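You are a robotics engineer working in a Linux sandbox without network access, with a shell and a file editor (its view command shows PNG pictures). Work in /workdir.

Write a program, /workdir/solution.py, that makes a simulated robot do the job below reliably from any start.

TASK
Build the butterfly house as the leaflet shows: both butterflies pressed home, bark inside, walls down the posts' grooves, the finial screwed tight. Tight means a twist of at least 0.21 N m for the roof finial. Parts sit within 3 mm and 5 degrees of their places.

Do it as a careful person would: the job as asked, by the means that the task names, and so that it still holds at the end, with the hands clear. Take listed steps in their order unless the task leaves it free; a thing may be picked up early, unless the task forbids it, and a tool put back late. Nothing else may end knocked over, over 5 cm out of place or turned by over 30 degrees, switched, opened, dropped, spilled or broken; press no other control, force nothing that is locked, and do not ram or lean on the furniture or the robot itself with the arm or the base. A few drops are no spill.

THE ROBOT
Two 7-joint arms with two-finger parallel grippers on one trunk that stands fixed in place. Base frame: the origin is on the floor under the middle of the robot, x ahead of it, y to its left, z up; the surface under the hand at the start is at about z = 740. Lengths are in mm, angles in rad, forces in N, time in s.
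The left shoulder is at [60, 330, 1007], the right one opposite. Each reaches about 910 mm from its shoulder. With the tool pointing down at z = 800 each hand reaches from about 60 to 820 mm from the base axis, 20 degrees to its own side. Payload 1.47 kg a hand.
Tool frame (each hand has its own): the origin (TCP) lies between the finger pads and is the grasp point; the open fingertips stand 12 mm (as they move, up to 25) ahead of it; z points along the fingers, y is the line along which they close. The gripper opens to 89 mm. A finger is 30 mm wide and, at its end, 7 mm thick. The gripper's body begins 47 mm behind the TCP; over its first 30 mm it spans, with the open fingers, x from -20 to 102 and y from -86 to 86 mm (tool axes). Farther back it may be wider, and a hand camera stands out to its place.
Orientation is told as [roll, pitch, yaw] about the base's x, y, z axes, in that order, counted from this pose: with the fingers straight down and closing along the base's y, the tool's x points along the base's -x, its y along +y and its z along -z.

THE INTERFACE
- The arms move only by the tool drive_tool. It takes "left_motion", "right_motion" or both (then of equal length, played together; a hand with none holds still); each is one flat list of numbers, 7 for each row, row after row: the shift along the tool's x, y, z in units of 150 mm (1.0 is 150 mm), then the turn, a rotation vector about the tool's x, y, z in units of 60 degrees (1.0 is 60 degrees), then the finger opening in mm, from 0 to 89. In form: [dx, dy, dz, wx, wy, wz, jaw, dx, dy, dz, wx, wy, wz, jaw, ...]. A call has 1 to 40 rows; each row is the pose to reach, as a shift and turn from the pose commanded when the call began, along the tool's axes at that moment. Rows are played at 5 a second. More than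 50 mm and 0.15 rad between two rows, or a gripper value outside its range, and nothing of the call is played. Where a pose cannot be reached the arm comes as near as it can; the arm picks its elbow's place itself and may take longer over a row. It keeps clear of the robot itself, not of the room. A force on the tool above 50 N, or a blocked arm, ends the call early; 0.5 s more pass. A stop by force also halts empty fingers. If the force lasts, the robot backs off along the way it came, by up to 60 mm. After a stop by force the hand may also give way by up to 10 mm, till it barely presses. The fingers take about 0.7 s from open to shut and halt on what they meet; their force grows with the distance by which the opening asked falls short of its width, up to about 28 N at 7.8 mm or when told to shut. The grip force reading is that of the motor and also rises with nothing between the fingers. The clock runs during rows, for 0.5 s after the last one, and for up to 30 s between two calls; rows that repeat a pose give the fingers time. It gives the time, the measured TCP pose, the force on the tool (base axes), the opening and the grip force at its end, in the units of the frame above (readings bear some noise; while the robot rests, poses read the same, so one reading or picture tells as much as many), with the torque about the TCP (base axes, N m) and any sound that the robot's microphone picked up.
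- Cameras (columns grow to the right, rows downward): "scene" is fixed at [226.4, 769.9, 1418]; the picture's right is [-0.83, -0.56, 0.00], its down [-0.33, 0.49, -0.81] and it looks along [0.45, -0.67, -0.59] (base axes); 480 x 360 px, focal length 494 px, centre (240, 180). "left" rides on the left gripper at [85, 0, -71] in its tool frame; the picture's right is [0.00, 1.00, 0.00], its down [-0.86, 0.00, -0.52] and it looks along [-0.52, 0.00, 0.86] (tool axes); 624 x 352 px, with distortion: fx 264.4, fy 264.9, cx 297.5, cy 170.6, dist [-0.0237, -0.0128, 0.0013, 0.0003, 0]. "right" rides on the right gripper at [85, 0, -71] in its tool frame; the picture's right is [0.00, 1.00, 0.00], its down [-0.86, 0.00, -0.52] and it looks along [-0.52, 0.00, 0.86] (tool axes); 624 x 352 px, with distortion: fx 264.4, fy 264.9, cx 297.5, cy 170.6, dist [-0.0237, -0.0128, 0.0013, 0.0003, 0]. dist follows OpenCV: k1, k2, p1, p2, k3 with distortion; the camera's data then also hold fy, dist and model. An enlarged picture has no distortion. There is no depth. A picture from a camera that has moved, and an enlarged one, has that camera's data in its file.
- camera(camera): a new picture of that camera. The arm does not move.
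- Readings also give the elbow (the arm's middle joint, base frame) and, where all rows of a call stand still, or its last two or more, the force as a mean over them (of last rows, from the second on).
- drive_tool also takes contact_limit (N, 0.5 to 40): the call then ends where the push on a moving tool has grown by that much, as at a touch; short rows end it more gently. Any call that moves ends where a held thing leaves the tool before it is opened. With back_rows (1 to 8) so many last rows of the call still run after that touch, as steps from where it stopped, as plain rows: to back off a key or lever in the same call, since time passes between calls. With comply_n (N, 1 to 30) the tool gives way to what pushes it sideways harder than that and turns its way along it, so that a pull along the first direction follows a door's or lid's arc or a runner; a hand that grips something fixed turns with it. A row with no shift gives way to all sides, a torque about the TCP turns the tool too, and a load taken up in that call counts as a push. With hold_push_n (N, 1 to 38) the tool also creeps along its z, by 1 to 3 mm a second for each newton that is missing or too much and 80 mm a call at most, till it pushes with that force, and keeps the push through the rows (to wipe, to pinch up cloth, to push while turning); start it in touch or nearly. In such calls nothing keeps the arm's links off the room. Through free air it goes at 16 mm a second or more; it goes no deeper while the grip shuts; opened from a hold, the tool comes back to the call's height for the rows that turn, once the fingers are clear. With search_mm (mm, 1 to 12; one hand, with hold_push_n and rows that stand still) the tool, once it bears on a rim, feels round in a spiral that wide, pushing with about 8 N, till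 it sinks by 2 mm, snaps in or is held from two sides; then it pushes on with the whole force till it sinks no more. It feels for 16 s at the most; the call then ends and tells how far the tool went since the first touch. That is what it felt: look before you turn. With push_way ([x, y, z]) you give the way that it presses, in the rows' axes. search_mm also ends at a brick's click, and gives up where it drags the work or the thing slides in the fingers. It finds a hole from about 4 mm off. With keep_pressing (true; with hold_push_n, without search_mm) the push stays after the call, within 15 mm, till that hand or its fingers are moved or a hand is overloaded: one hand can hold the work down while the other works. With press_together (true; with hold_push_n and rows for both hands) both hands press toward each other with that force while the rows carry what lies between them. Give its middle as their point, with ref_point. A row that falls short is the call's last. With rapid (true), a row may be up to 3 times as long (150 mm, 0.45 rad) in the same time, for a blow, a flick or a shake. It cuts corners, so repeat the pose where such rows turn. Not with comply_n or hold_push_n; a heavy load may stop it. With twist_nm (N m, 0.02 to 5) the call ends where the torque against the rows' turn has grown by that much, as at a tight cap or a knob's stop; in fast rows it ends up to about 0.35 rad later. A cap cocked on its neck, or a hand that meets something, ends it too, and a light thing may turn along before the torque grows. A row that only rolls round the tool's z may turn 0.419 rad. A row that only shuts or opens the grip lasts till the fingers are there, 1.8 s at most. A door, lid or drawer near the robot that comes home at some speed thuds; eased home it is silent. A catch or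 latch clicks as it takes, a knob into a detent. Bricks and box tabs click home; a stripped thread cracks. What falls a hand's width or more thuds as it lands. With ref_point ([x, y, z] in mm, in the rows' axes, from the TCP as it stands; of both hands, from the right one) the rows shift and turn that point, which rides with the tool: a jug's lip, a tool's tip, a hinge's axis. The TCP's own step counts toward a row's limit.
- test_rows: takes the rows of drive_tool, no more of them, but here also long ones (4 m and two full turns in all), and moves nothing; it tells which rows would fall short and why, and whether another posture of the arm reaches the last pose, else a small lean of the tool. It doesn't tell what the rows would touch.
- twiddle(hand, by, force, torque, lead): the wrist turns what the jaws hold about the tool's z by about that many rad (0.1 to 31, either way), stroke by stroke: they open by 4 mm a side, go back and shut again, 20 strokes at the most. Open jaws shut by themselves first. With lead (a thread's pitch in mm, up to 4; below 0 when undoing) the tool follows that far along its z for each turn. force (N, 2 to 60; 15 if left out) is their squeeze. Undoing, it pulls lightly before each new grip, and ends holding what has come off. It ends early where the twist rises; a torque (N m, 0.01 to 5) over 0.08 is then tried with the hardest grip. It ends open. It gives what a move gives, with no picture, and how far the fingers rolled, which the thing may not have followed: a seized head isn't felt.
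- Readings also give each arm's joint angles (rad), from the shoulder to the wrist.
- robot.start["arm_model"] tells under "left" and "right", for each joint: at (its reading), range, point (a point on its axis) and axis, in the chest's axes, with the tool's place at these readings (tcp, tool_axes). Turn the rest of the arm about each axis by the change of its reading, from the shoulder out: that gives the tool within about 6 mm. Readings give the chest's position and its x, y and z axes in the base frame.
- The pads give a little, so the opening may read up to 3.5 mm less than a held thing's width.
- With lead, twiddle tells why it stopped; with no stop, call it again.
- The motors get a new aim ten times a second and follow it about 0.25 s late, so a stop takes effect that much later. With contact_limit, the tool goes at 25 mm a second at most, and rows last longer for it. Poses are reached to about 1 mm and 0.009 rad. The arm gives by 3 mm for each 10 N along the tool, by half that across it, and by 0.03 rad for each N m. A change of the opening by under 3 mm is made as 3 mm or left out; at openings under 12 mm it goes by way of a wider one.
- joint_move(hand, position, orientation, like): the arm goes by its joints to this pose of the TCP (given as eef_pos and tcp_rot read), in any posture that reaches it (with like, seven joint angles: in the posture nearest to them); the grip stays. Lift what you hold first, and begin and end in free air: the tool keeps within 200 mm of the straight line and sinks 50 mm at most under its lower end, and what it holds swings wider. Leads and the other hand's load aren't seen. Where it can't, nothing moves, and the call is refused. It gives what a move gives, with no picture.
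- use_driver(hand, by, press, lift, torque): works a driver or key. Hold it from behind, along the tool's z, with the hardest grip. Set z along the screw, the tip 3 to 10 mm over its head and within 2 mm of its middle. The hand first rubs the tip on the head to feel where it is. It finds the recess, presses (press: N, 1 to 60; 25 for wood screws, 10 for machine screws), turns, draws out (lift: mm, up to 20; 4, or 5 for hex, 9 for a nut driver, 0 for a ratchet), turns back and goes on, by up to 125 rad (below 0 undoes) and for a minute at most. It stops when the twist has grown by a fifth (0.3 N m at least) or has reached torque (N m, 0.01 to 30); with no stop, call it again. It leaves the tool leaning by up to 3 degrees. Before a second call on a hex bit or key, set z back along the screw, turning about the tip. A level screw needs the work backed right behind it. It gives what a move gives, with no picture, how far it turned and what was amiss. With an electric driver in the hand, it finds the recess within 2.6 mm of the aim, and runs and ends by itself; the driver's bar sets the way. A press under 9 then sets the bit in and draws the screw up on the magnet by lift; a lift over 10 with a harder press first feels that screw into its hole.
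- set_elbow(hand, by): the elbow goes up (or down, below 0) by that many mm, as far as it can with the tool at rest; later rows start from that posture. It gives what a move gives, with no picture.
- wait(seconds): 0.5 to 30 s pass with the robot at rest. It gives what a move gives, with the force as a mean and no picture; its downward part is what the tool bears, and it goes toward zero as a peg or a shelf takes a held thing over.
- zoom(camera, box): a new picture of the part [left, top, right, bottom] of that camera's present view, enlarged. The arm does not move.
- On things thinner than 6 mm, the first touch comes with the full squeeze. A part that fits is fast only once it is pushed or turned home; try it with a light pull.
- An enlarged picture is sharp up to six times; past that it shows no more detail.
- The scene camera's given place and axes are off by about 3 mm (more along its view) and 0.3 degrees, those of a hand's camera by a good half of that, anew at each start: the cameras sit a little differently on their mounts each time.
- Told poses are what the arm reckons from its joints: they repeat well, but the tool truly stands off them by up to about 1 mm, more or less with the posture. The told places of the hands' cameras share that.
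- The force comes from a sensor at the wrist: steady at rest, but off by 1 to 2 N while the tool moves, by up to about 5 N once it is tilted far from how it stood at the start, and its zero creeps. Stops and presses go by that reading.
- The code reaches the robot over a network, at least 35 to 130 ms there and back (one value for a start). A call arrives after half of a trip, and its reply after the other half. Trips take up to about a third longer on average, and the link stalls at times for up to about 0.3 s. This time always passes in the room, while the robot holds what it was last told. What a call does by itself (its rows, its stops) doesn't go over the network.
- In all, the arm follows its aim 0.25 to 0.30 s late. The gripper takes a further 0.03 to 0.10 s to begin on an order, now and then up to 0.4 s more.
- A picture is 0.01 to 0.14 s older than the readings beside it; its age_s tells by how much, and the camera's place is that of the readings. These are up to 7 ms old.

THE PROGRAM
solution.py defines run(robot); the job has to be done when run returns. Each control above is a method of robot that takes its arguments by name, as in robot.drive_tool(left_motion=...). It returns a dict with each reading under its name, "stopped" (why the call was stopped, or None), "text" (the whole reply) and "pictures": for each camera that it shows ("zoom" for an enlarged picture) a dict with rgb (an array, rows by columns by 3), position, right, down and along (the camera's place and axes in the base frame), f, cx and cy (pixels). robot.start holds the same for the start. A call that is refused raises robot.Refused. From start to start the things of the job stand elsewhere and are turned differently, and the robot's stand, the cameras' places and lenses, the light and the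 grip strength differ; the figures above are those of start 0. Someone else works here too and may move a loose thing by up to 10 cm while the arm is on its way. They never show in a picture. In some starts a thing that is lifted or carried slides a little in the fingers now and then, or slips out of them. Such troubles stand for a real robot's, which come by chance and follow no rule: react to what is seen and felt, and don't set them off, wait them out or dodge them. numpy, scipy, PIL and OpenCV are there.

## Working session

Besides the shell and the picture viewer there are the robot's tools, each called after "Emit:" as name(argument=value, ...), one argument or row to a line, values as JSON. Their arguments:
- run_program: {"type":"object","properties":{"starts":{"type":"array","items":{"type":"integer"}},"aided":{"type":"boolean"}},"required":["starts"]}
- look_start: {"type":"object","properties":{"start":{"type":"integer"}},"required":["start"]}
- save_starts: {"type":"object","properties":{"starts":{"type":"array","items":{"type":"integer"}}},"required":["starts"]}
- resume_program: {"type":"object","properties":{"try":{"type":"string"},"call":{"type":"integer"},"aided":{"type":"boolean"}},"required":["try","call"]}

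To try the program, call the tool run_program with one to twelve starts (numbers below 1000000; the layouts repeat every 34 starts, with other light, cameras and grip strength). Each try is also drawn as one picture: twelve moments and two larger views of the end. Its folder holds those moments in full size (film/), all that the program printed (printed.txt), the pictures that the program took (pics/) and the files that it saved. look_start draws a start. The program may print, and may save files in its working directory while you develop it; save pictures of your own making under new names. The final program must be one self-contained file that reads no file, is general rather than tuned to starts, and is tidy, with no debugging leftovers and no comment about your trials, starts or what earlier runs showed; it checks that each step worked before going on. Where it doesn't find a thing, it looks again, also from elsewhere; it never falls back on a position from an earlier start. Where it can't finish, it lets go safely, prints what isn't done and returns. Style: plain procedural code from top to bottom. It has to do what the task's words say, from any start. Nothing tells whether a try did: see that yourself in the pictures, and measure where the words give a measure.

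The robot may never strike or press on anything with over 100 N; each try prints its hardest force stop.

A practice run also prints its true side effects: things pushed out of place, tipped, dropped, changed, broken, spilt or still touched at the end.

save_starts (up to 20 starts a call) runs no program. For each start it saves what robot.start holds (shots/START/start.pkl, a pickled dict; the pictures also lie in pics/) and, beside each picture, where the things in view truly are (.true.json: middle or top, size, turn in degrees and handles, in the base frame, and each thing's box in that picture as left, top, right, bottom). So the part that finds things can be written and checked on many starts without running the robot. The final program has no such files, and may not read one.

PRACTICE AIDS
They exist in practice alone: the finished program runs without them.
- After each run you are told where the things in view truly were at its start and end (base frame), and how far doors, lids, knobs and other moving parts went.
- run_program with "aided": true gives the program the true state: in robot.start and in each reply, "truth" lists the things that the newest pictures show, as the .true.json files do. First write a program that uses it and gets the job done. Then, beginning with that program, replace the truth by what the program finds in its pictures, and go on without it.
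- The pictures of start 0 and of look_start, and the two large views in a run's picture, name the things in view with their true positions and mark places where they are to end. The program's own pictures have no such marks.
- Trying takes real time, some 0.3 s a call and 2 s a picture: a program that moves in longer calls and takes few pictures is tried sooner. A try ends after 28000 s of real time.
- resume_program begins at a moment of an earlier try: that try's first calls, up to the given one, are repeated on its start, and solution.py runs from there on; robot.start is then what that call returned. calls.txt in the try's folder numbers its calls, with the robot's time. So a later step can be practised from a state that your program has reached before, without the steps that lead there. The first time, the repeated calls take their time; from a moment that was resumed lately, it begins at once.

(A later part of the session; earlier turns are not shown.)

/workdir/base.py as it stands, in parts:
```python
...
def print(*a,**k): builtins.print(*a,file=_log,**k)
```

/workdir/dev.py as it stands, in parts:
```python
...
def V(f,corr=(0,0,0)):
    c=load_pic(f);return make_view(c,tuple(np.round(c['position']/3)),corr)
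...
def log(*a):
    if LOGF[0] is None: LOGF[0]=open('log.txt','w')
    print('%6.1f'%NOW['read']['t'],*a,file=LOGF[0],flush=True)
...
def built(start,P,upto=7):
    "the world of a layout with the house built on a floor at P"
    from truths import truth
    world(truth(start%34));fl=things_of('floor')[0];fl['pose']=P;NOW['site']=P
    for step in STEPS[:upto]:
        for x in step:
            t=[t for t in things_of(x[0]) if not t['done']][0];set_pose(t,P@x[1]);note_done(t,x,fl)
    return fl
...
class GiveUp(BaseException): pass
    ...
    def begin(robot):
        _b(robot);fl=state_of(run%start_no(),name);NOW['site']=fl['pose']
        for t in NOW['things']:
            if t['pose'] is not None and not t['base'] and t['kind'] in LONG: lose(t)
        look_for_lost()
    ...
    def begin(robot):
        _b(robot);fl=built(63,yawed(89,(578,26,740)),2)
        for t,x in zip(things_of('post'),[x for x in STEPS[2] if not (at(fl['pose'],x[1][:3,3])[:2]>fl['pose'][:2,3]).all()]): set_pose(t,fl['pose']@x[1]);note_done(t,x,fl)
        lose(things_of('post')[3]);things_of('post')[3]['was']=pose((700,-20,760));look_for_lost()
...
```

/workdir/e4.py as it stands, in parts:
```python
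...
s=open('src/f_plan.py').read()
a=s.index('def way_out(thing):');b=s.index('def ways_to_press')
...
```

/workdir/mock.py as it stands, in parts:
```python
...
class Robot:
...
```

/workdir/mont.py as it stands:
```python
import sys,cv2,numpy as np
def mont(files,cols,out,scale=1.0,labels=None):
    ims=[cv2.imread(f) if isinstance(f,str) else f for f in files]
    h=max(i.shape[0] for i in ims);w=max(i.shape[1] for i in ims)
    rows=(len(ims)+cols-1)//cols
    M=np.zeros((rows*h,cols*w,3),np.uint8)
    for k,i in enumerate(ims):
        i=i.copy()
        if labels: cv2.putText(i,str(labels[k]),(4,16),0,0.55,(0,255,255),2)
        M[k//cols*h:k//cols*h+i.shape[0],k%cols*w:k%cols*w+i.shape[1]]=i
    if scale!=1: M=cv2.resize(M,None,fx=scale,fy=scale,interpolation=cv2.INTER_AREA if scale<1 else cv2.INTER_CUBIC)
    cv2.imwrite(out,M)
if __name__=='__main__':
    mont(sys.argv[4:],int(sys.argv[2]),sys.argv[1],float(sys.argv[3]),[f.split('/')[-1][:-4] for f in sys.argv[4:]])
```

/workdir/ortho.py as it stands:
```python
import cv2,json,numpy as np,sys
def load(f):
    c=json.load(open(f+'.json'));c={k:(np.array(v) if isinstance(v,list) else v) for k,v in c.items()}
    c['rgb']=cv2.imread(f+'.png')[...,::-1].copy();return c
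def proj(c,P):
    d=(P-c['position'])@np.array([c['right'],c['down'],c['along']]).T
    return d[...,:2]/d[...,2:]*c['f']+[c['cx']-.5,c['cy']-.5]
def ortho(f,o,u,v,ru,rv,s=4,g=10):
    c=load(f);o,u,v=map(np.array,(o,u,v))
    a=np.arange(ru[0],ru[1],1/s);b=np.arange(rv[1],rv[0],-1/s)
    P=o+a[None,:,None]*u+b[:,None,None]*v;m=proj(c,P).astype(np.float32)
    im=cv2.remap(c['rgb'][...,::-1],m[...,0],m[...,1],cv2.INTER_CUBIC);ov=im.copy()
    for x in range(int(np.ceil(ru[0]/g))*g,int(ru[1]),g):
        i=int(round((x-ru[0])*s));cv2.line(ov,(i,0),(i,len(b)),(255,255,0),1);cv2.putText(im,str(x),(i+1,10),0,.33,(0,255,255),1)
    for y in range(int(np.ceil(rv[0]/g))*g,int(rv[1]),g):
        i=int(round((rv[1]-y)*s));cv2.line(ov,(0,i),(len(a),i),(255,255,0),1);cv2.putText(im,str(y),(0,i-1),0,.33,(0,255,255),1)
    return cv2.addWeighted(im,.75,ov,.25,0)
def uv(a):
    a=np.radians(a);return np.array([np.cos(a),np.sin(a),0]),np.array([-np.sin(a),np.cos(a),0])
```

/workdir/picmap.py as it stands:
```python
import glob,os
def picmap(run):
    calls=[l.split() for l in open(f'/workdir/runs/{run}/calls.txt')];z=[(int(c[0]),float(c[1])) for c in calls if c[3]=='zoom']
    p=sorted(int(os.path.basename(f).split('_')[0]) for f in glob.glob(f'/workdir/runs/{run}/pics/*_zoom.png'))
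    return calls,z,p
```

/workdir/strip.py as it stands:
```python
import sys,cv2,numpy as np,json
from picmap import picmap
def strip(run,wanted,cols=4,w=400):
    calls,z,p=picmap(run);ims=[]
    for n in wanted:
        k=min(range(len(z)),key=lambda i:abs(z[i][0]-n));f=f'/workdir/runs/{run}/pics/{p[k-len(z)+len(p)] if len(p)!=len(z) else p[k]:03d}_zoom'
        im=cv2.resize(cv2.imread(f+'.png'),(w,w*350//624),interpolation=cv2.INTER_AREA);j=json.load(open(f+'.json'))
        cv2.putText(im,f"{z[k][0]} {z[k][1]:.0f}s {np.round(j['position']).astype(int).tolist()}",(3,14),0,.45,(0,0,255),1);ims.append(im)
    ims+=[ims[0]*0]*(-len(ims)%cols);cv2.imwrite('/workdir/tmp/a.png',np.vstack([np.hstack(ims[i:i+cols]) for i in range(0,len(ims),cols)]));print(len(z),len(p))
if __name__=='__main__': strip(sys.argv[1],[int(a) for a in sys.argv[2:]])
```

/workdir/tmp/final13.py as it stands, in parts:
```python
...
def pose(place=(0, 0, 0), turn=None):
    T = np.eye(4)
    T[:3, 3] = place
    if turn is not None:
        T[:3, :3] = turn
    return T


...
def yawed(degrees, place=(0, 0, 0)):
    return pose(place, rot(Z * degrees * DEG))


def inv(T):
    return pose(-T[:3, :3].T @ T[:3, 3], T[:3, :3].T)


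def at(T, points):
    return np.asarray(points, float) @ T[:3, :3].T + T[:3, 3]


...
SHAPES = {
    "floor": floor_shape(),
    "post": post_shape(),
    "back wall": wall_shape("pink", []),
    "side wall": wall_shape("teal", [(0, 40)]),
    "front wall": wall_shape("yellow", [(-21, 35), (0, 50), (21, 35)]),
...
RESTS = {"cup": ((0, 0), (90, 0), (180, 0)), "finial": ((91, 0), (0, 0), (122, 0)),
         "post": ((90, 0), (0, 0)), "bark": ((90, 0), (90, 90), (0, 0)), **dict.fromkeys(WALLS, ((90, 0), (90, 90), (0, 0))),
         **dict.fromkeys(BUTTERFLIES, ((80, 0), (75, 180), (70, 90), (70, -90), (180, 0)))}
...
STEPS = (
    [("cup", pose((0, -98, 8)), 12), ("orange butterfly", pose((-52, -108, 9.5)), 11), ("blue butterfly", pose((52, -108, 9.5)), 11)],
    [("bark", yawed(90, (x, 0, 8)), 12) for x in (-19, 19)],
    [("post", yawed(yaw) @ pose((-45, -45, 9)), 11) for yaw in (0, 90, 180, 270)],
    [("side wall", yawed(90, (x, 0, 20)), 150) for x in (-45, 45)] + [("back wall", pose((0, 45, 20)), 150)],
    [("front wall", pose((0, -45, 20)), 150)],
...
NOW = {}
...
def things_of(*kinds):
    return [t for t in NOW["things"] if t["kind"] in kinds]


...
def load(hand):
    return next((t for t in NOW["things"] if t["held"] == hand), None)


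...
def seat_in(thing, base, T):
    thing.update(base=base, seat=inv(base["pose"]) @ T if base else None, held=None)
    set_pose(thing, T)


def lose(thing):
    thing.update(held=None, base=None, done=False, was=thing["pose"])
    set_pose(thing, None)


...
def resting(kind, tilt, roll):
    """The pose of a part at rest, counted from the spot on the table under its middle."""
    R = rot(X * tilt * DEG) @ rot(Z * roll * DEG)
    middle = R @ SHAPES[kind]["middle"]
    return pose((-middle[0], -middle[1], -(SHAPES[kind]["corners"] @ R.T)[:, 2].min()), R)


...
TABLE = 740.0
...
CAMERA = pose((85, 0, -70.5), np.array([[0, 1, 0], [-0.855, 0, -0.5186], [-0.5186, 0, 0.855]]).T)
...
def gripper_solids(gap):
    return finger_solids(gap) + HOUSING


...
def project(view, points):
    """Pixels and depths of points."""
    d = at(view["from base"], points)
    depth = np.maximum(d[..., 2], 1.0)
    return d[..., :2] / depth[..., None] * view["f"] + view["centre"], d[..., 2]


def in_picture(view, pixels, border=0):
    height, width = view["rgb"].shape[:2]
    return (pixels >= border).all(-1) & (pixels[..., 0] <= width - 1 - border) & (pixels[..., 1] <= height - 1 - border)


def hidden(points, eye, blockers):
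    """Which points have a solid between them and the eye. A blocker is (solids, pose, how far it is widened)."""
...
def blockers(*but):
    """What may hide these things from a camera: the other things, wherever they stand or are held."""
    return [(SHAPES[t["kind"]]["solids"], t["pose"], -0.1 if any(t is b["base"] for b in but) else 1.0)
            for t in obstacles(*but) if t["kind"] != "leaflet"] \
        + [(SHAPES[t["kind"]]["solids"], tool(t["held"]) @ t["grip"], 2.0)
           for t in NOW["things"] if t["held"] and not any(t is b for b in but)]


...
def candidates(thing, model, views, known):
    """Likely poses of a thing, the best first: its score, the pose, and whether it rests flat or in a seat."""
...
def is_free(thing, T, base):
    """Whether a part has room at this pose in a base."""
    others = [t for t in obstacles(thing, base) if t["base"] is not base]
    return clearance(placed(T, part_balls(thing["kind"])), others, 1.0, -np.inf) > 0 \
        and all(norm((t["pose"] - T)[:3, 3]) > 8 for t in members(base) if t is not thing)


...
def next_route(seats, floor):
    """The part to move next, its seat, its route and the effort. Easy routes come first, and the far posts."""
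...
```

```bash
cd /workdir; python - <<'EOF'
import cv2,numpy as np
from strip import strip
o=[]
for run,c in (('037_start71',(999,1000)),('037_start73',(922,923)),('037_start78',(831,832))):
    strip(run,c,2,560);im=cv2.imread('tmp/a.png');cv2.putText(im,run,(3,300),0,.7,(0,255,255),2);o.append(im)
cv2.imwrite('tmp/b.png',np.vstack(o))
strip('037_start77',[1269,1278,1281,1289,1292,1294,1298,1302,1311,1315,1318,1322,1326,1329,1334,1337,1338,1392,1397,1404],4,400)
EOF
```

```text
407 407
336 336
323 323
894 894
```

View /workdir/tmp/b.png

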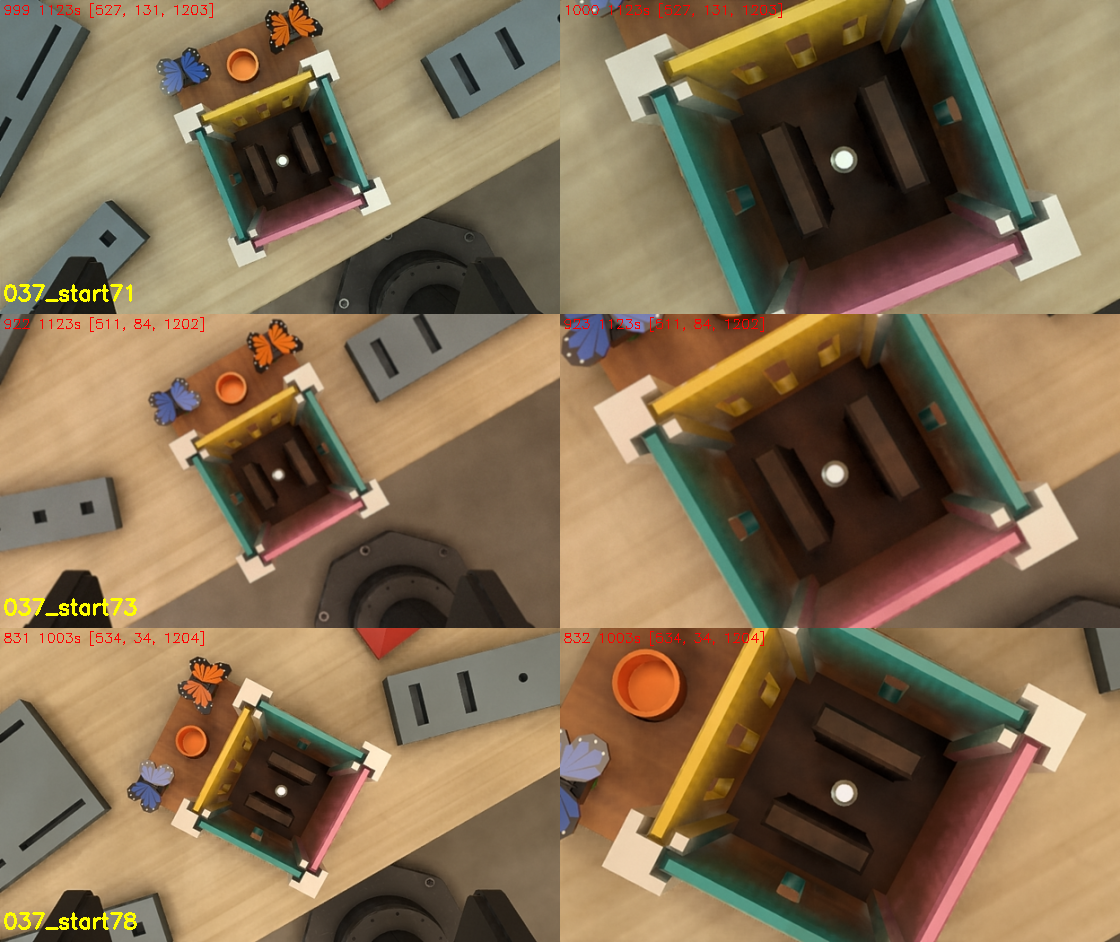

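View /workdir/tmp/a.png

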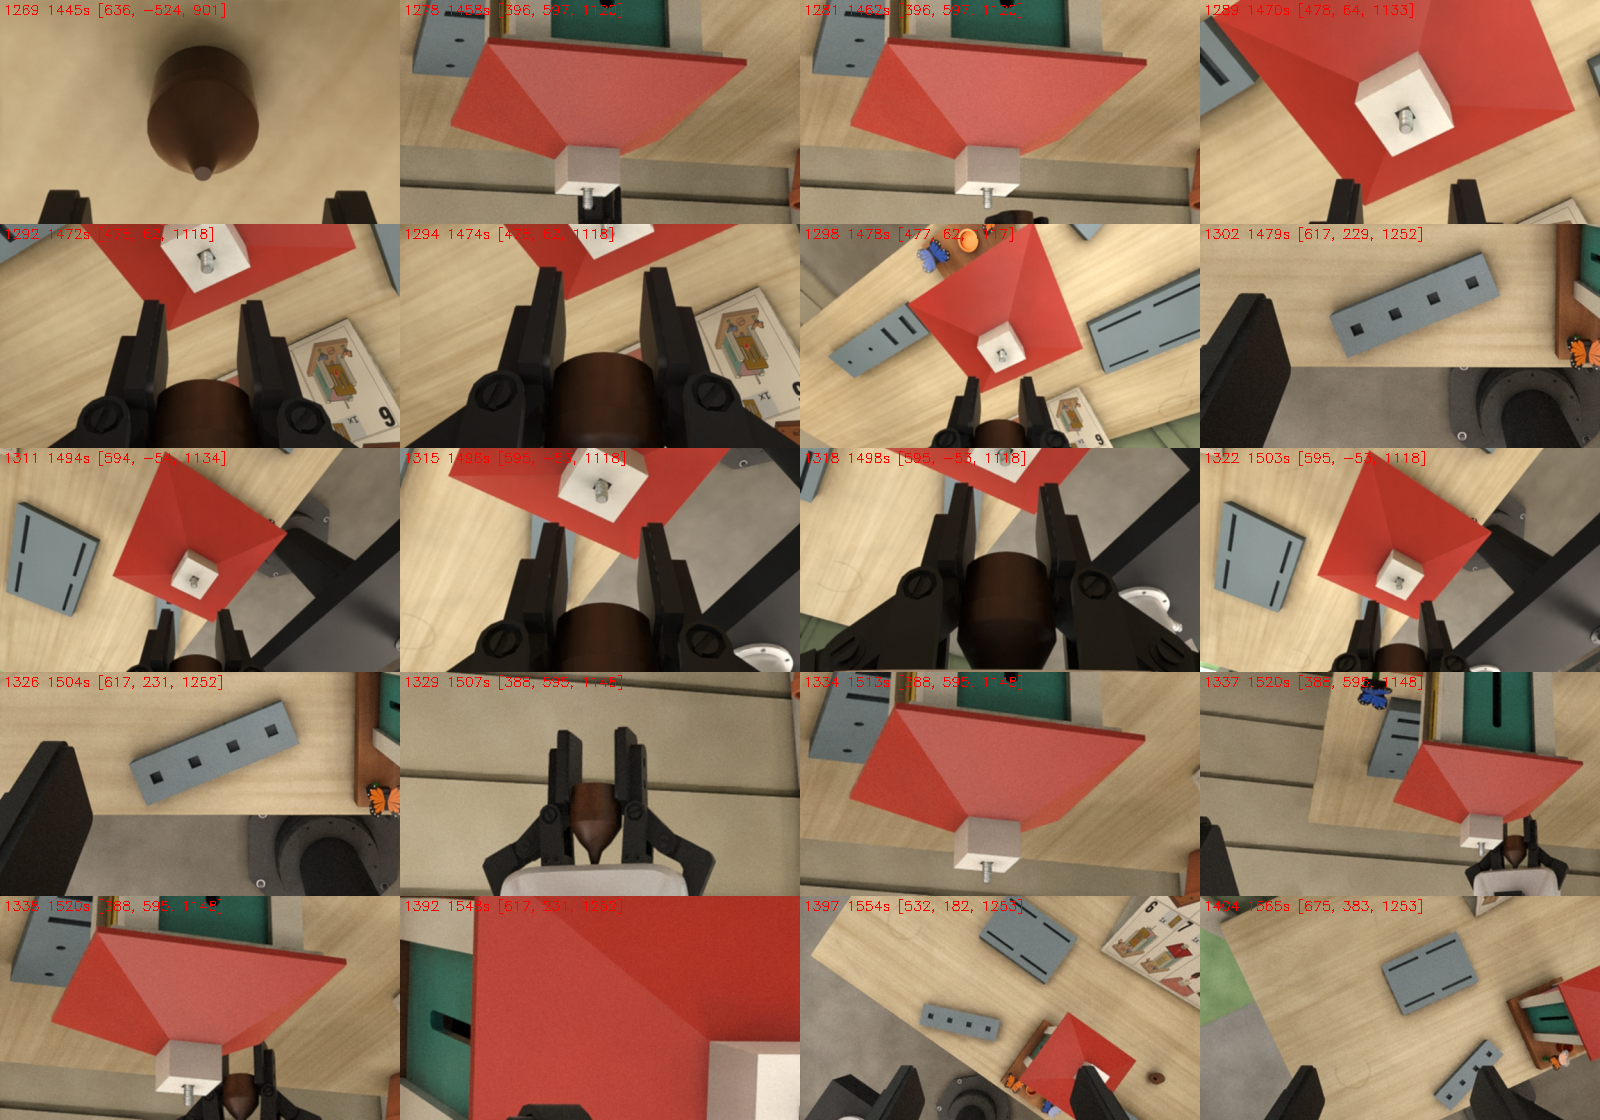

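```bash
cd /workdir; cat > t40.py <<'EOF'
import dev,mock,time,sys,glob,json
from dev import *
from picmap import picmap
dev.begin(mock.Robot(0))
P=yawed(-90,(551,24,740));fl=built(77,P,6);th=things_of('finial')[0];seat=STEPS[6][0]
for rest in RESTS['finial']+((118,0),(126,0)):
    o=[]
    for yaw in range(0,360,60):
        seat_in(th,None,yawed(yaw,(664,-234,740))@resting('finial',*rest));t=time.time()
        f=next_route([seat],fl);o.append((f[3],len(f[2])) if f else None)
    print(rest,at(th['pose'],SHAPES['finial']['middle'])[2].round(1),o,is_free(th,P@seat[1],fl))
EOF
OMP_NUM_THREADS=1 python t40.py; python - <<'EOF'
import json
from picmap import picmap
calls,z,p=picmap('037_start77')
for (n,t),k in zip(z,p):
    if 1404<=n<=1462:
        j=json.load(open(f'runs/037_start77/pics/{k:03d}_zoom.json'));print(n,int(j['position'][1]),int(j['f']),end=' | ')
from strip import strip
strip('037_start77',list(range(1404,1408))+list(range(1411,1455)),8,200)
EOF
```

```text
(91, 0) 754.3 [(1, 2), (1, 3), (1, 3), (1, 3), (1, 2), (1, 3)] True
(0, 0) 760.0 [(0, 1), (0, 1), (0, 1), (0, 1), (0, 1), (0, 1)] True
(122, 0) 752.3 [(1, 3), (1, 3), (1, 3), (1, 3), (1, 3), (1, 3)] True
(118, 0) 752.7 [(1, 3), (1, 3), (1, 3), (1, 3), (1, 3), (1, 3)] True
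(126, 0) 753.4 [(1, 3), (1, 3), (1, 3), (1, 3), (1, 3), (1, 3)] True
1404 383 300 | 1405 -385 300 | 1406 -385 1398 | 1407 383 1468 | 1411 230 300 | 1412 -231 300 | 1413 230 698 | 1414 230 561 | 1415 -231 1069 | 1416 -231 870 | 1417 230 1059 | 1418 230 851 | 1419 230 1305 | 1420 230 1515 | 1421 -231 1172 | 1422 -231 1468 | 1423 230 1281 | 1424 230 1526 | 1425 -231 1154 | 1426 -231 1481 | 1427 230 1082 | 1428 230 888 | 1429 -231 740 | 1430 230 1556 | 1431 230 1545 | 1432 -231 1513 | 1433 -231 1487 | 1434 230 1543 | 1435 230 1526 | 1436 -231 1536 | 1437 -231 1518 | 1438 230 647 | 1439 230 1560 | 1440 230 1551 | 1441 230 1555 | 1442 230 1540 | 1443 -231 1532 | 1444 -231 1509 | 1445 230 1511 | 1446 230 1470 | 1447 -231 1541 | 1448 -231 1520 | 1449 230 607 | 1450 230 1548 | 1451 -231 1529 | 1452 230 1562 | 1453 -231 1530 | 1454 230 300 | 1455 -231 300 | 1456 230 698 | 1457 230 561 | 1458 -231 1069 | 1459 -231 870 | 1460 230 1059 | 1461 230 851 | 1462 230 1305 | 894 894
```

View /workdir/tmp/a.png

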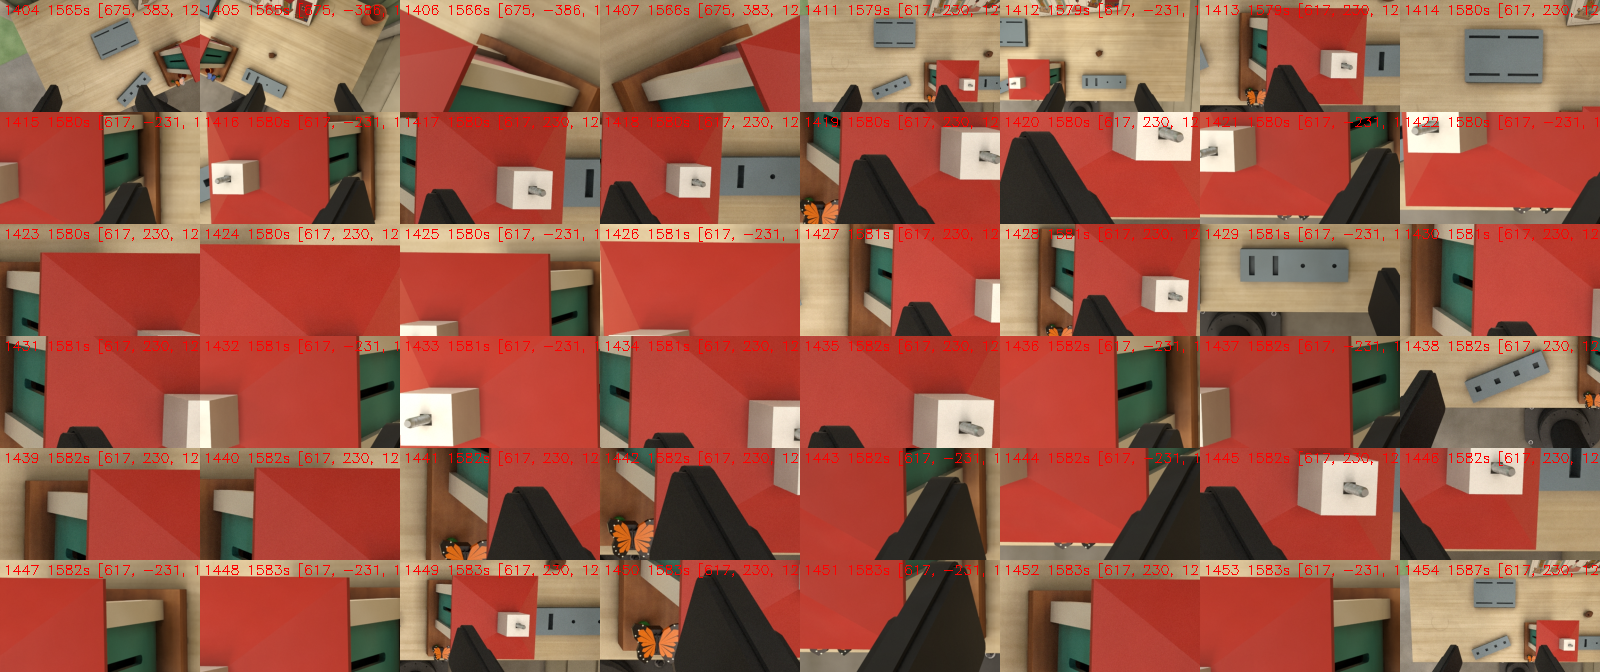

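```bash
cd /workdir; sed -n 1,214p src/e_find.py; python - <<'EOF'
import json
from picmap import picmap
calls,z,p=picmap('037_start77')
for (n,t),k in zip(z,p):
    if 1349<=n<=1351 or 1388<=n<=1407 or n<12:
        j=json.load(open(f'runs/037_start77/pics/{k:03d}_zoom.json'));print(n,k,[int(v) for v in j['position']],int(j['f']),end=' | ')
from strip import strip
strip('037_start77',[1349,1350,1397,1398,1404,1405,1392,1393,1406],3,533)
EOF
```

```text
# ---------------------------------------------------------------- finding things

# Brightness, red less green and green less blue (logarithms, counted from the bench's wood), and their spreads.
TINTS = {"wood": (-0.08, -0.01, 0, 0.3, 0.03, 0.04), "ivory": (0.1, -0.11, -0.16, 0.35, 0.04, 0.06),
         "slate": (-0.5, -0.22, -0.25, 0.3, 0.04, 0.04), "pink": (-0.45, 0.41, -0.34, 0.3, 0.08, 0.07),
         "teal": (-0.75, -0.75, -0.12, 0.4, 0.2, 0.08), "yellow": (-0.4, 0.1, 0.9, 0.3, 0.08, 0.3),
         "cedar": (-0.35, 0.25, 0.19, 0.25, 0.05, 0.06), "red": (-0.66, 0.87, -0.07, 0.3, 0.16, 0.08),
         "brown": (-1.2, 0.17, 0.05, 0.4, 0.09, 0.07), "copper": (-0.6, 0.52, 0.45, 0.6, 0.17, 0.22),
         "green": (-0.68, -0.7, 0.45, 0.35, 0.25, 0.17), "navy": (-0.8, -0.33, -0.7, 0.45, 0.18, 0.25),
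         "black": (-1.4, -0.05, -0.1, 0.45, 0.08, 0.14)}
# How much each tint speaks for a colour that is made up of several.
MIXES = {"orange": dict(copper=1, cedar=1, black=0.5, brown=0.5, navy=-2), "black": dict(black=1, brown=0.7),
         "blue": dict(navy=1, slate=0.5, black=0.5, copper=-2, cedar=-1), "pine": dict(wood=0, ivory=0, cedar=0),
         "copper": dict(copper=1, cedar=0.7, red=0.5, brown=0.3), "brown": dict(brown=1, black=0.3),
         "ivory": dict(ivory=1, wood=-0.1)}
BEARINGS = np.array([(np.sqrt(1 - z * z) * np.cos(2.4 * k), np.sqrt(1 - z * z) * np.sin(2.4 * k), z)
                     for k, z in enumerate(np.linspace(-0.997, 0.997, 300))])
# Where the hands look from: x, y to the hand's own side, heading and lean.
STATIONS = ((575, 230, 0, 28), (500, 160, 35, 30), (640, 400, -25, 30), (690, 170, 0, 38), (480, 330, -10, 12))


def backdrop(view, known):
    """For each pixel, the depth and the colour of what is known to be there."""
    height, width = view["rgb"].shape[:2]
    grid = np.stack(np.meshgrid(np.arange(0.5, width, 2), np.arange(0.5, height, 2)), -1)
    rays = np.dstack([(grid - view["centre"]) / view["f"], np.ones(grid.shape[:2])]) @ view["from base"][:3, :3]
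    x, y, _ = (view["eye"] + rays * (TABLE - view["eye"][2]) / np.minimum(rays[..., 2:], -0.01)).transpose(2, 0, 1)
    depth, colour = np.full(x.shape, 5000.0), np.where((x > 400) & (x < LEAFLET) & (np.abs(y) < 560), "wood", "ivory").astype(object)
    for solids, T, widen in known + view["blockers"]:
        for piece in solids:
            pixels, ahead = project(view, at(T, piece["points"]))
            (left, top), (right, bottom) = (np.array([pixels.min(0) - 8, pixels.max(0) + 10]) / 2).clip(0, width).astype(int)
            patch = np.s_[top:bottom, left:right]
            if ahead.max() > 1 and rays[patch].size:
                normals = piece["planes"][:, :3] @ T[:3, :3].T
                rate = rays[patch] @ normals.T + 1e-9
                t = (1.5 - piece["planes"][:, 3] - normals @ (view["eye"] - T[:3, 3])) / rate
                enter, leave = np.where(rate < 0, t, 0).max(-1), np.where(rate > 0, t, 5000).min(-1)
                hit = (enter < leave) & (enter < depth[patch]) & (leave > 15)
                depth[patch][hit], colour[patch][hit] = enter[hit], piece["colour"]
    return (np.repeat(np.repeat(v, 2, 0), 2, 1)[:height, :width] for v in (depth, colour))


def evidence(view, colours, known):
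    """For each colour a map that is 1 where the picture shows it unlooked for and -1 where it shows the backdrop."""
    if "shares" not in view:
        log = np.log((view["smooth"] + 10) / (NOW["wood"][view["hand"]] + 10)).astype(np.float32)
        tint = np.stack([log.mean(-1), log[..., 0] - log[..., 1], log[..., 1] - log[..., 2]], -1)
        likely = {name: (1 + (((tint - np.float32(v[:3])) / np.float32(v[3:])) ** 2).sum(-1) / 6) ** -5 / np.prod(v[3:])
                  for name, v in TINTS.items()}
        total = sum(likely.values()) + 0.3
        view["shares"] = {name: value / total for name, value in likely.items()}
    depth, behind = backdrop(view, known)
    masks = {name: np.zeros(depth.shape, bool) for name in TINTS}
    for colour in set(behind[::2, ::2].ravel()):
        for name, weight in MIXES.get(colour, {colour: 1}).items():
            if name in TINTS and weight >= 0.5:
                masks[name] |= behind == colour
    maps = []
    for colour in colours:
        mix = MIXES.get(colour, {colour: 1})
        maps.append(-0.3 + sum(share * (0.3 + np.where(masks[name], min(0, mix.get(name, -1)), mix.get(name, -0.3)))
                               for name, share in view["shares"].items()))
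    return np.pad(np.array(maps), ((0, 0), (1, 1), (1, 1))), np.pad(depth, 1)


def colour_scorer(model, views, known):
    """A function that tells for poses how much of a thing's colour they account for, and how purely; and the pixels
    of its rarest colour, as rays, with the points of the model that have that colour."""
    few = slice(None, None, len(model["skin"]) // 200 + 1)
    skin, normal, area = (model[key][few] for key in ("skin", "normal", "area"))
    colours, index = np.unique(model["colour"][few], return_inverse=True)
    sights = [(view, *evidence(view, colours, known)) for view in views]
    if "bare" not in model:
        covered = hidden(np.tile(skin, (len(BEARINGS), 1)), np.repeat(BEARINGS * 2000, len(skin), 0), [(model["solids"], np.eye(4), -0.1)])
        model["bare"] = ~covered.reshape(len(BEARINGS), -1) | (BEARINGS @ normal.T < 0.02)

    def score(poses):
        R, place = poses[:, :3, :3], poses[:, None, :3, 3]
        points, total, seen = skin @ R.transpose(0, 2, 1) + place, 0, area.sum() / 50
        for view, maps, depths in sights:
            pixels, depth = project(view, points)
            x, y = np.rint(pixels + 1).clip(0, np.array(depths.shape[::-1]) - 1).astype(int).transpose(2, 0, 1)
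            toward = unit((view["eye"] - place) @ R - skin)
            weight = (toward * normal).sum(-1).clip(0) * area * (depth < depths[y, x] + 6) \
                * model["bare"][(toward.mean(1) @ BEARINGS.T).argmax(1)]
            total, seen = total + (maps[index, y, x] * weight).sum(1), seen + weight.sum(1)
        return total / (area.sum() / 4 * len(views)), total / seen

    counts = sum((maps > 0.5).sum((1, 2)) for _, maps, _ in sights) + 1e9 * (np.bincount(index) < 0.1 * len(index))
    key = np.where(counts < 8, np.inf, counts).argmin()
    rays = []
    for view, maps, _ in sights:
        pixels = np.argwhere(maps[key] > 0.5)[:, ::-1] - 1
        ways = np.c_[(pixels - view["centre"]) / view["f"], np.ones(len(pixels))] @ view["from base"][:3, :3]
        rays.append(np.c_[np.tile(view["eye"], (len(ways), 1)), ways][ways[:, 2] < -0.1])
    return score, np.concatenate(rays), skin[index == key]


def on_rays(rays, heights):
    return rays[:, :3] + rays[:, 3:] * ((heights - rays[:, 2]) / rays[:, 5])[:, None]


def seats_for(thing):
    """The seats of racks and house that a part could be in: each with its base and its pose there."""
    seats = [(rack, T) for rack in things_of(*SEATS) for kinds, T in SEATS[rack["kind"]] if thing["kind"] in kinds]
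    seats += [(things_of("floor")[0], T) for step in STEPS for kind, T, _ in step if kind == thing["kind"]]
    return [(base, T) for base, T in seats if base["pose"] is not None
            and all(t is thing or norm((t["seat"] - T)[:3, 3]) > 8 for t in members(base))]


def nearness(thing, points):
    """How near points are (0 to 1) to where a thing was lost."""
    return 0 if thing["was"] is None else np.exp(-(norm((points - thing["was"][:3, 3])[..., :2]) / 180) ** 2)


def candidates(thing, model, views, known):
    """Likely poses of a thing, the best first: its score, the pose, and whether it rests flat or in a seat."""
    kind, middle = thing["kind"], model["middle"]
    score, rays, skin = colour_scorer(model, views, known)
    poses = [base["pose"] @ T @ yawed(yaw) for base, T in seats_for(thing) for yaw in range(0, 360, 20 if kind in BUTTERFLIES else 360)]
    found = [(score(T[None])[0][0] + 0.05, T, True) for T in poses]
    spots = on_rays(rays, TABLE + 25)
    cell, crowd = np.unique(np.rint(spots[:, :2] / model["size"] * 3), axis=0, return_inverse=True, return_counts=True)[1:]
    chance = (spots[:, 0] > 350) * (spots[:, 0] < LEAFLET - 6) * (np.abs(spots[:, 1]) < 850) \
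        * np.minimum(1, 25 / crowd[cell.ravel()]) * (1 + 4 * nearness(thing, spots))
    rests = [resting(kind, *rest)[:3, :3] for rest in RESTS.get(kind, ((0, 0),))]
    classes = [([rest], True) for rest in rests] + [(rests + [np.eye(3)], False)] * (kind not in SEATS and (kind != "floor" or "grasp" in thing))
    corners = model["corners"][::len(model["corners"]) // 100 + 1]
    others = obstacles(thing, *members(thing)) * (kind not in SEATS)
    for turns, flat in classes if chance.any() else ():
        count = 1200 if flat else 3000
        tilt = RNG.normal(size=(count, 3)) * (0.5, 0.45, 0) * (RNG.random((count, 3)) < 0.7) * (not flat)
        R = spin(2, RNG.uniform(-np.pi, np.pi, count)) @ rot(tilt) @ RNG.choice(turns, count)
        height = TABLE - (R[:, 2] @ corners.T).min(1) + 20 * (RNG.random(count) < 0.3) * (not flat)
        points = np.einsum("nij,nj->ni", R, RNG.choice(skin, count))
        tries = np.tile(np.eye(4), (count, 1, 1))
        tries[:, :3, :3] = R
        tries[:, :3, 3] = on_rays(rays[RNG.choice(len(rays), count, p=chance / chance.sum())], height + points[:, 2]) - points
        scores = score(tries)[0] - 9 * (clearance(placed(tries, np.r_[middle, 0][None]), others, 1.0, -np.inf) < 0)
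        for _ in range(4):
            best = tries[scores.argmax()]
            scores[(norm(tries[:, :3, :3] @ middle + tries[:, :3, 3] - at(best, middle)) < 0.3 * model["size"])
                   & ((tries[:, :3, :3] * best[:3, :3]).sum((1, 2)) > 2.4)] = -9
            for shrink in (1, 0.6, 0.35, 0.2) if flat else (1, 0.7, 0.5, 0.35, 0.25, 0.15, 0.1):
                steps = RNG.normal(size=(80, 6)) * shrink * (np.arange(80) > 0)[:, None] \
                    * np.r_[0.08 * model["size"] * np.array([1, 1, not flat]), 0.22 * np.array([not flat, not flat, 1])]
                near = np.tile(best, (80, 1, 1))
                near[:, :3, :3] = rot(steps[:, 3:]) @ best[:3, :3]
                near[:, :3, 3] = at(best, middle) + steps[:, :3] - near[:, :3, :3] @ middle
                near[:, 2, 3] = np.maximum(near[:, 2, 3], TABLE - (near[:, 2, :3] @ corners.T).min(1))
                rated = score(near)[0]
                best = near[rated.argmax()]
            room = clearance(placed(best, part_balls(kind)), others, 20.0, -np.inf)
            if room > -9 and (flat or room < 12) and at(best, middle)[0] < LEAFLET:
                found.append((rated.max() * (1 + 0.3 * nearness(thing, at(best, middle))) - 0.06 * (not flat), best, flat))
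    return sorted(found, key=lambda c: -c[0])


def twins(kind, T):
    """The poses that look nearly the same as this one."""
    poses = [T]
    if kind in ("floor", "bark rack"):
        poses.append(T @ turned(np.eye(4), Z * np.pi, SHAPES[kind]["middle"]))
    if kind == "post rack":
        poses += [T @ pose((x, 0, 0)) for x in (-50, 50)]
    if kind == "post":
        poses += [T @ yawed(yaw) for yaw in (90, 180, 270)]
    if T[2, 2] < 0.8 and kind in ("post", "cup"):
        poses += [upended(kind, U) for U in poses]
    return poses


def sees(hand, point):
    x, y, z = at(inv(tool(hand) @ CAMERA), point)
    return abs(x) < z and -0.6 * z < y < 0.6 * z and not hidden(point[None], at(tool(hand), CAMERA[:3, 3]), arm_blockers(OTHER[hand]))[0]


def close_views(hand, kind, T):
    """An enlarged view of a thing and, if it is tall, one of its top."""
    corners = SHAPES[kind]["corners"]
    views = [zoom(hand, at(T, np.r_[corners, corners + 150 * Z * (kind in SEATS)]), 1.15 + 25 / SHAPES[kind]["size"])]
    if kind in LONG:
        views.append(zoom(hand, at(T, corners[corners[:, 2] > corners[:, 2].max() - 12]), 1.7))
    return views


def loose_errors(model, T, shift):
    """Standard errors for a thing that may lie in any way: each turn moves its skin by about as much as the shift."""
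    skin = model["skin"] - model["middle"]
    radii = np.sqrt((skin ** 2).sum(1).mean() - (skin ** 2).mean(0))
    return np.kron(np.eye(2), T[:3, :3]) @ np.diag(np.r_[[shift] * 3, np.minimum(shift / radii, 0.25)])


def level_errors(thing, model, T, shift):
    """Standard errors for a thing that rests flat or in a seat."""
    tilt = 0.25 if thing["kind"] in BIG else 1.5 if T[2, 2] > 0.9 or thing["kind"] not in SMALL else 4
    return doubt(shift, tilt, min(12, 130 * shift / model["size"]), 1.0)


def best_fit(fits):
    """Of rival fits, the one that accounts for most edges."""
    return max(fits, key=lambda fit: (fit["match"] - 0.3) * fit["length"] ** 0.5)


def has_its_colour(thing, T, views, known, least):
    """Whether a thing's colour is there, at least so purely and more than that of its like."""
    family = next((kinds for kinds in (WALLS, BUTTERFLIES) if thing["kind"] in kinds), ())
    purity = {kind: colour_scorer(SHAPES[kind], views, known)[0](T[None])[1][0] for kind in {thing["kind"], *family}}
    return purity[thing["kind"]] >= max(least, *purity.values())


6 7 [616, 229, 1251] 470 | 7 8 [616, 229, 1251] 300 | 8 9 [617, -231, 1251] 470 | 9 10 [617, -231, 1251] 300 | 10 11 [617, -231, 1251] 600 | 11 12 [616, 229, 1251] 625 | 1349 1408 [616, 230, 1251] 300 | 1350 1409 [616, -231, 1252] 300 | 1351 1410 [616, 230, 1251] 699 | 1388 1448 [616, 230, 1251] 1544 | 1389 1449 [616, -231, 1252] 1530 | 1390 1450 [616, 230, 1251] 1384 | 1391 1451 [616, -231, 1252] 1575 | 1392 1452 [616, 230, 1251] 1545 | 1393 1453 [616, -231, 1252] 1560 | 1397 1457 [531, 182, 1253] 300 | 1398 1458 [532, -183, 1253] 300 | 1404 1464 [674, 383, 1253] 300 | 1405 1465 [675, -385, 1253] 300 | 1406 1466 [675, -385, 1253] 1398 | 1407 1467 [674, 383, 1253] 1468 | 894 894
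```

View /workdir/tmp/a.png

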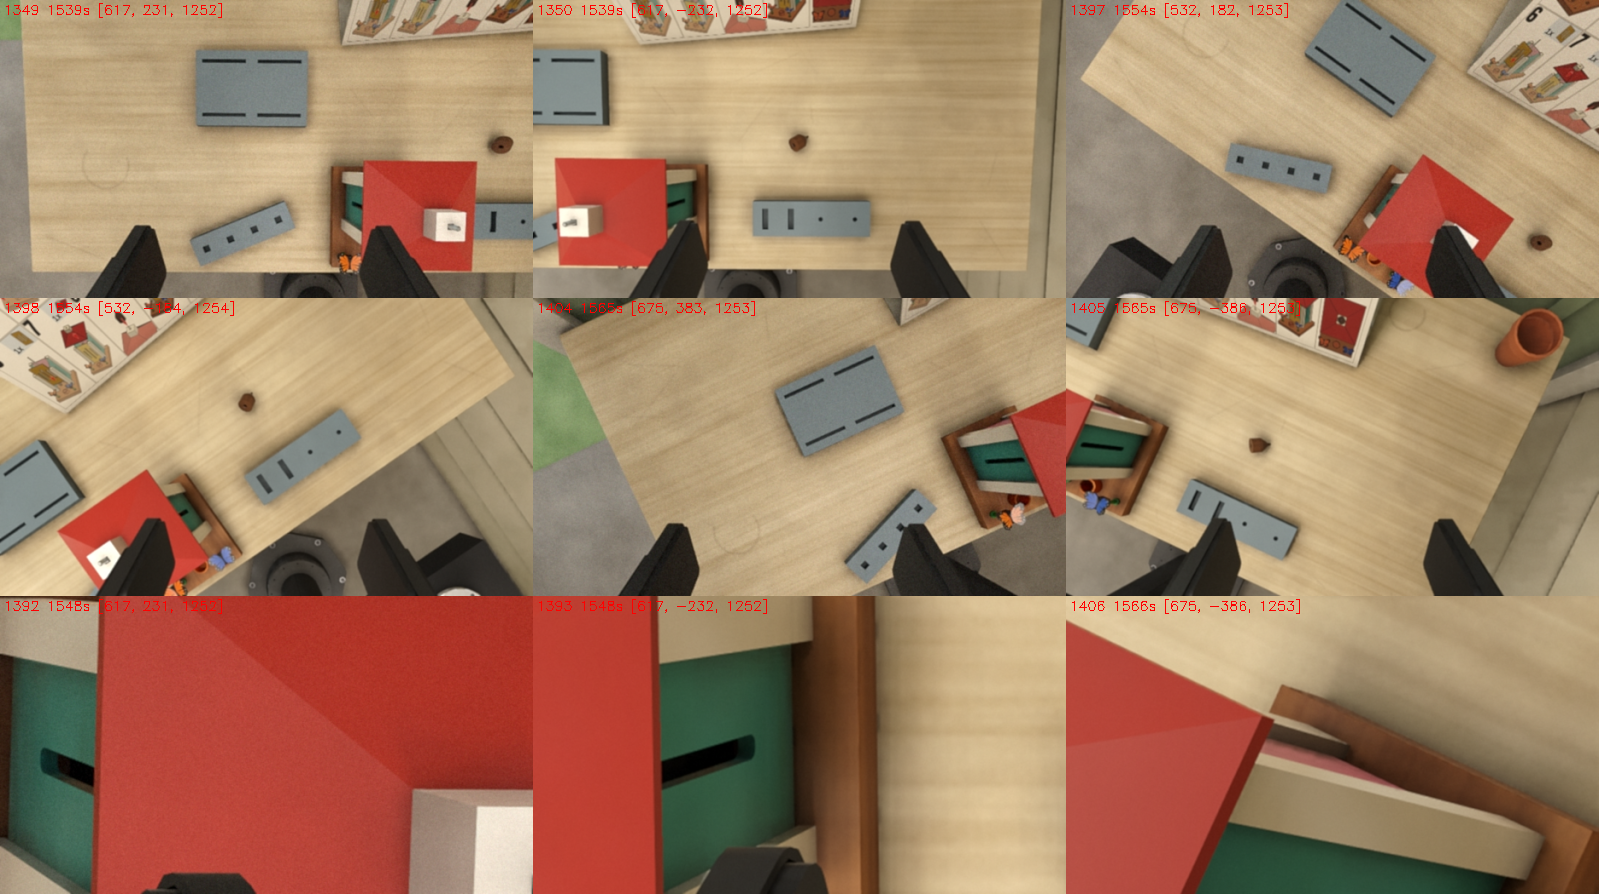

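```bash
cd /workdir; cat > t41.py <<'EOF'
import dev,mock,time,sys,glob,json
from dev import *
from picmap import picmap
run='037_start77'
dev.begin(mock.Robot(0))
calls,z,p=picmap(run);pic={c:p[i] for i,(c,t) in enumerate(z)}
def VV(c,hand):
    f=f'runs/{run}/pics/{pic[c]:03d}_zoom';v=V(f);j=json.load(open(f+'.json'))
    U=pose(j['position'],np.array([j['right'],j['down'],j['along']]).T)@inv(CAMERA)
    v.update(hand=hand,tool=U,gap=89,blockers=[(gripper_solids(89)[:-3],U,1.5)]);return v
for c,h in ((7,'left'),(9,'right')):
    view=VV(c,h);bench=np.array(list(itertools.product(range(430,850,10),range(-550,550,10),[TABLE])));px=project(view,bench)[0]
    x,y=px[in_picture(view,px)&~hidden(bench,view['eye'],view['blockers'])].astype(int).T;NOW['wood'][h]=np.median(view['smooth'][y,x],axis=0)
print(NOW['wood'])
P=yawed(-90,(551,24,740));fl=built(77,P,6);th=things_of('finial')[0];th['pose']=pose((660,-200,760));lose(th)
if __name__=='__main__':
  for a,b in ((1349,1350),(1397,1398),(1404,1405)):
    vs=[VV(a,'left'),VV(b,'right')];known=blockers(th)
    c=candidates(th,SHAPES['finial'],vs,known)
    print(a,[(round(float(s),2),at(T,SHAPES['finial']['middle']).round().astype(int).tolist(),f) for s,T,f in c[:6]])
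    for v in vs:
        px=project(v,np.array([[664,-234,754.]]))[0]
        if in_picture(v,px).all():
            x,y=px[0].round().astype(int);log=np.log((v['smooth'][y-3:y+4,x-3:x+4]+10)/(NOW['wood'][v['hand']]+10)).reshape(-1,3)
            print('  ',v['hand'],np.median(np.c_[log.mean(1),log[:,0]-log[:,1],log[:,1]-log[:,2]],0),{k:round(float(s[y-3:y+4,x-3:x+4].mean()),2) for k,s in v['shares'].items() if s[y-3:y+4,x-3:x+4].mean()>.04})
EOF
OMP_NUM_THREADS=1 python t41.py
```

```text
{'left': array([158.71, 134.74, 101.52], dtype=float32), 'right': array([190.63, 158.46, 120.7 ], dtype=float32)}
1349 [(0.16, [567, 72, 760], True), (0.14, [542, 67, 760], True), (0.14, [531, -34, 760], True), (0.11, [560, 71, 760], True), (0.07, [554, -45, 768], False), (0.06, [384, 92, 754], True)]
   left [-0.75  0.25  0.13] {'cedar': 0.72, 'brown': 0.25}
   right [-0.93  0.28  0.23] {'cedar': 0.78, 'brown': 0.09, 'copper': 0.12}
1397 [(0.16, [574, 69, 760], True), (0.15, [558, 70, 760], True), (0.13, [557, 69, 760], True), (0.12, [563, 70, 760], True), (0.1, [563, 74, 780], False), (0.08, [663, -235, 752], True)]
   left [-0.78  0.27  0.13] {'cedar': 0.66, 'brown': 0.3}
   right [-0.88  0.27  0.22] {'cedar': 0.83, 'brown': 0.09, 'copper': 0.07}
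1404 [(0.2, [606, 42, 760], True), (0.19, [606, 41, 760], True), (0.18, [605, 59, 760], True), (0.16, [607, 41, 760], True), (0.16, [607, 44, 775], False), (0.13, [606, 43, 771], False)]
   right [-0.89  0.27  0.2 ] {'cedar': 0.81, 'brown': 0.13, 'copper': 0.05}
```

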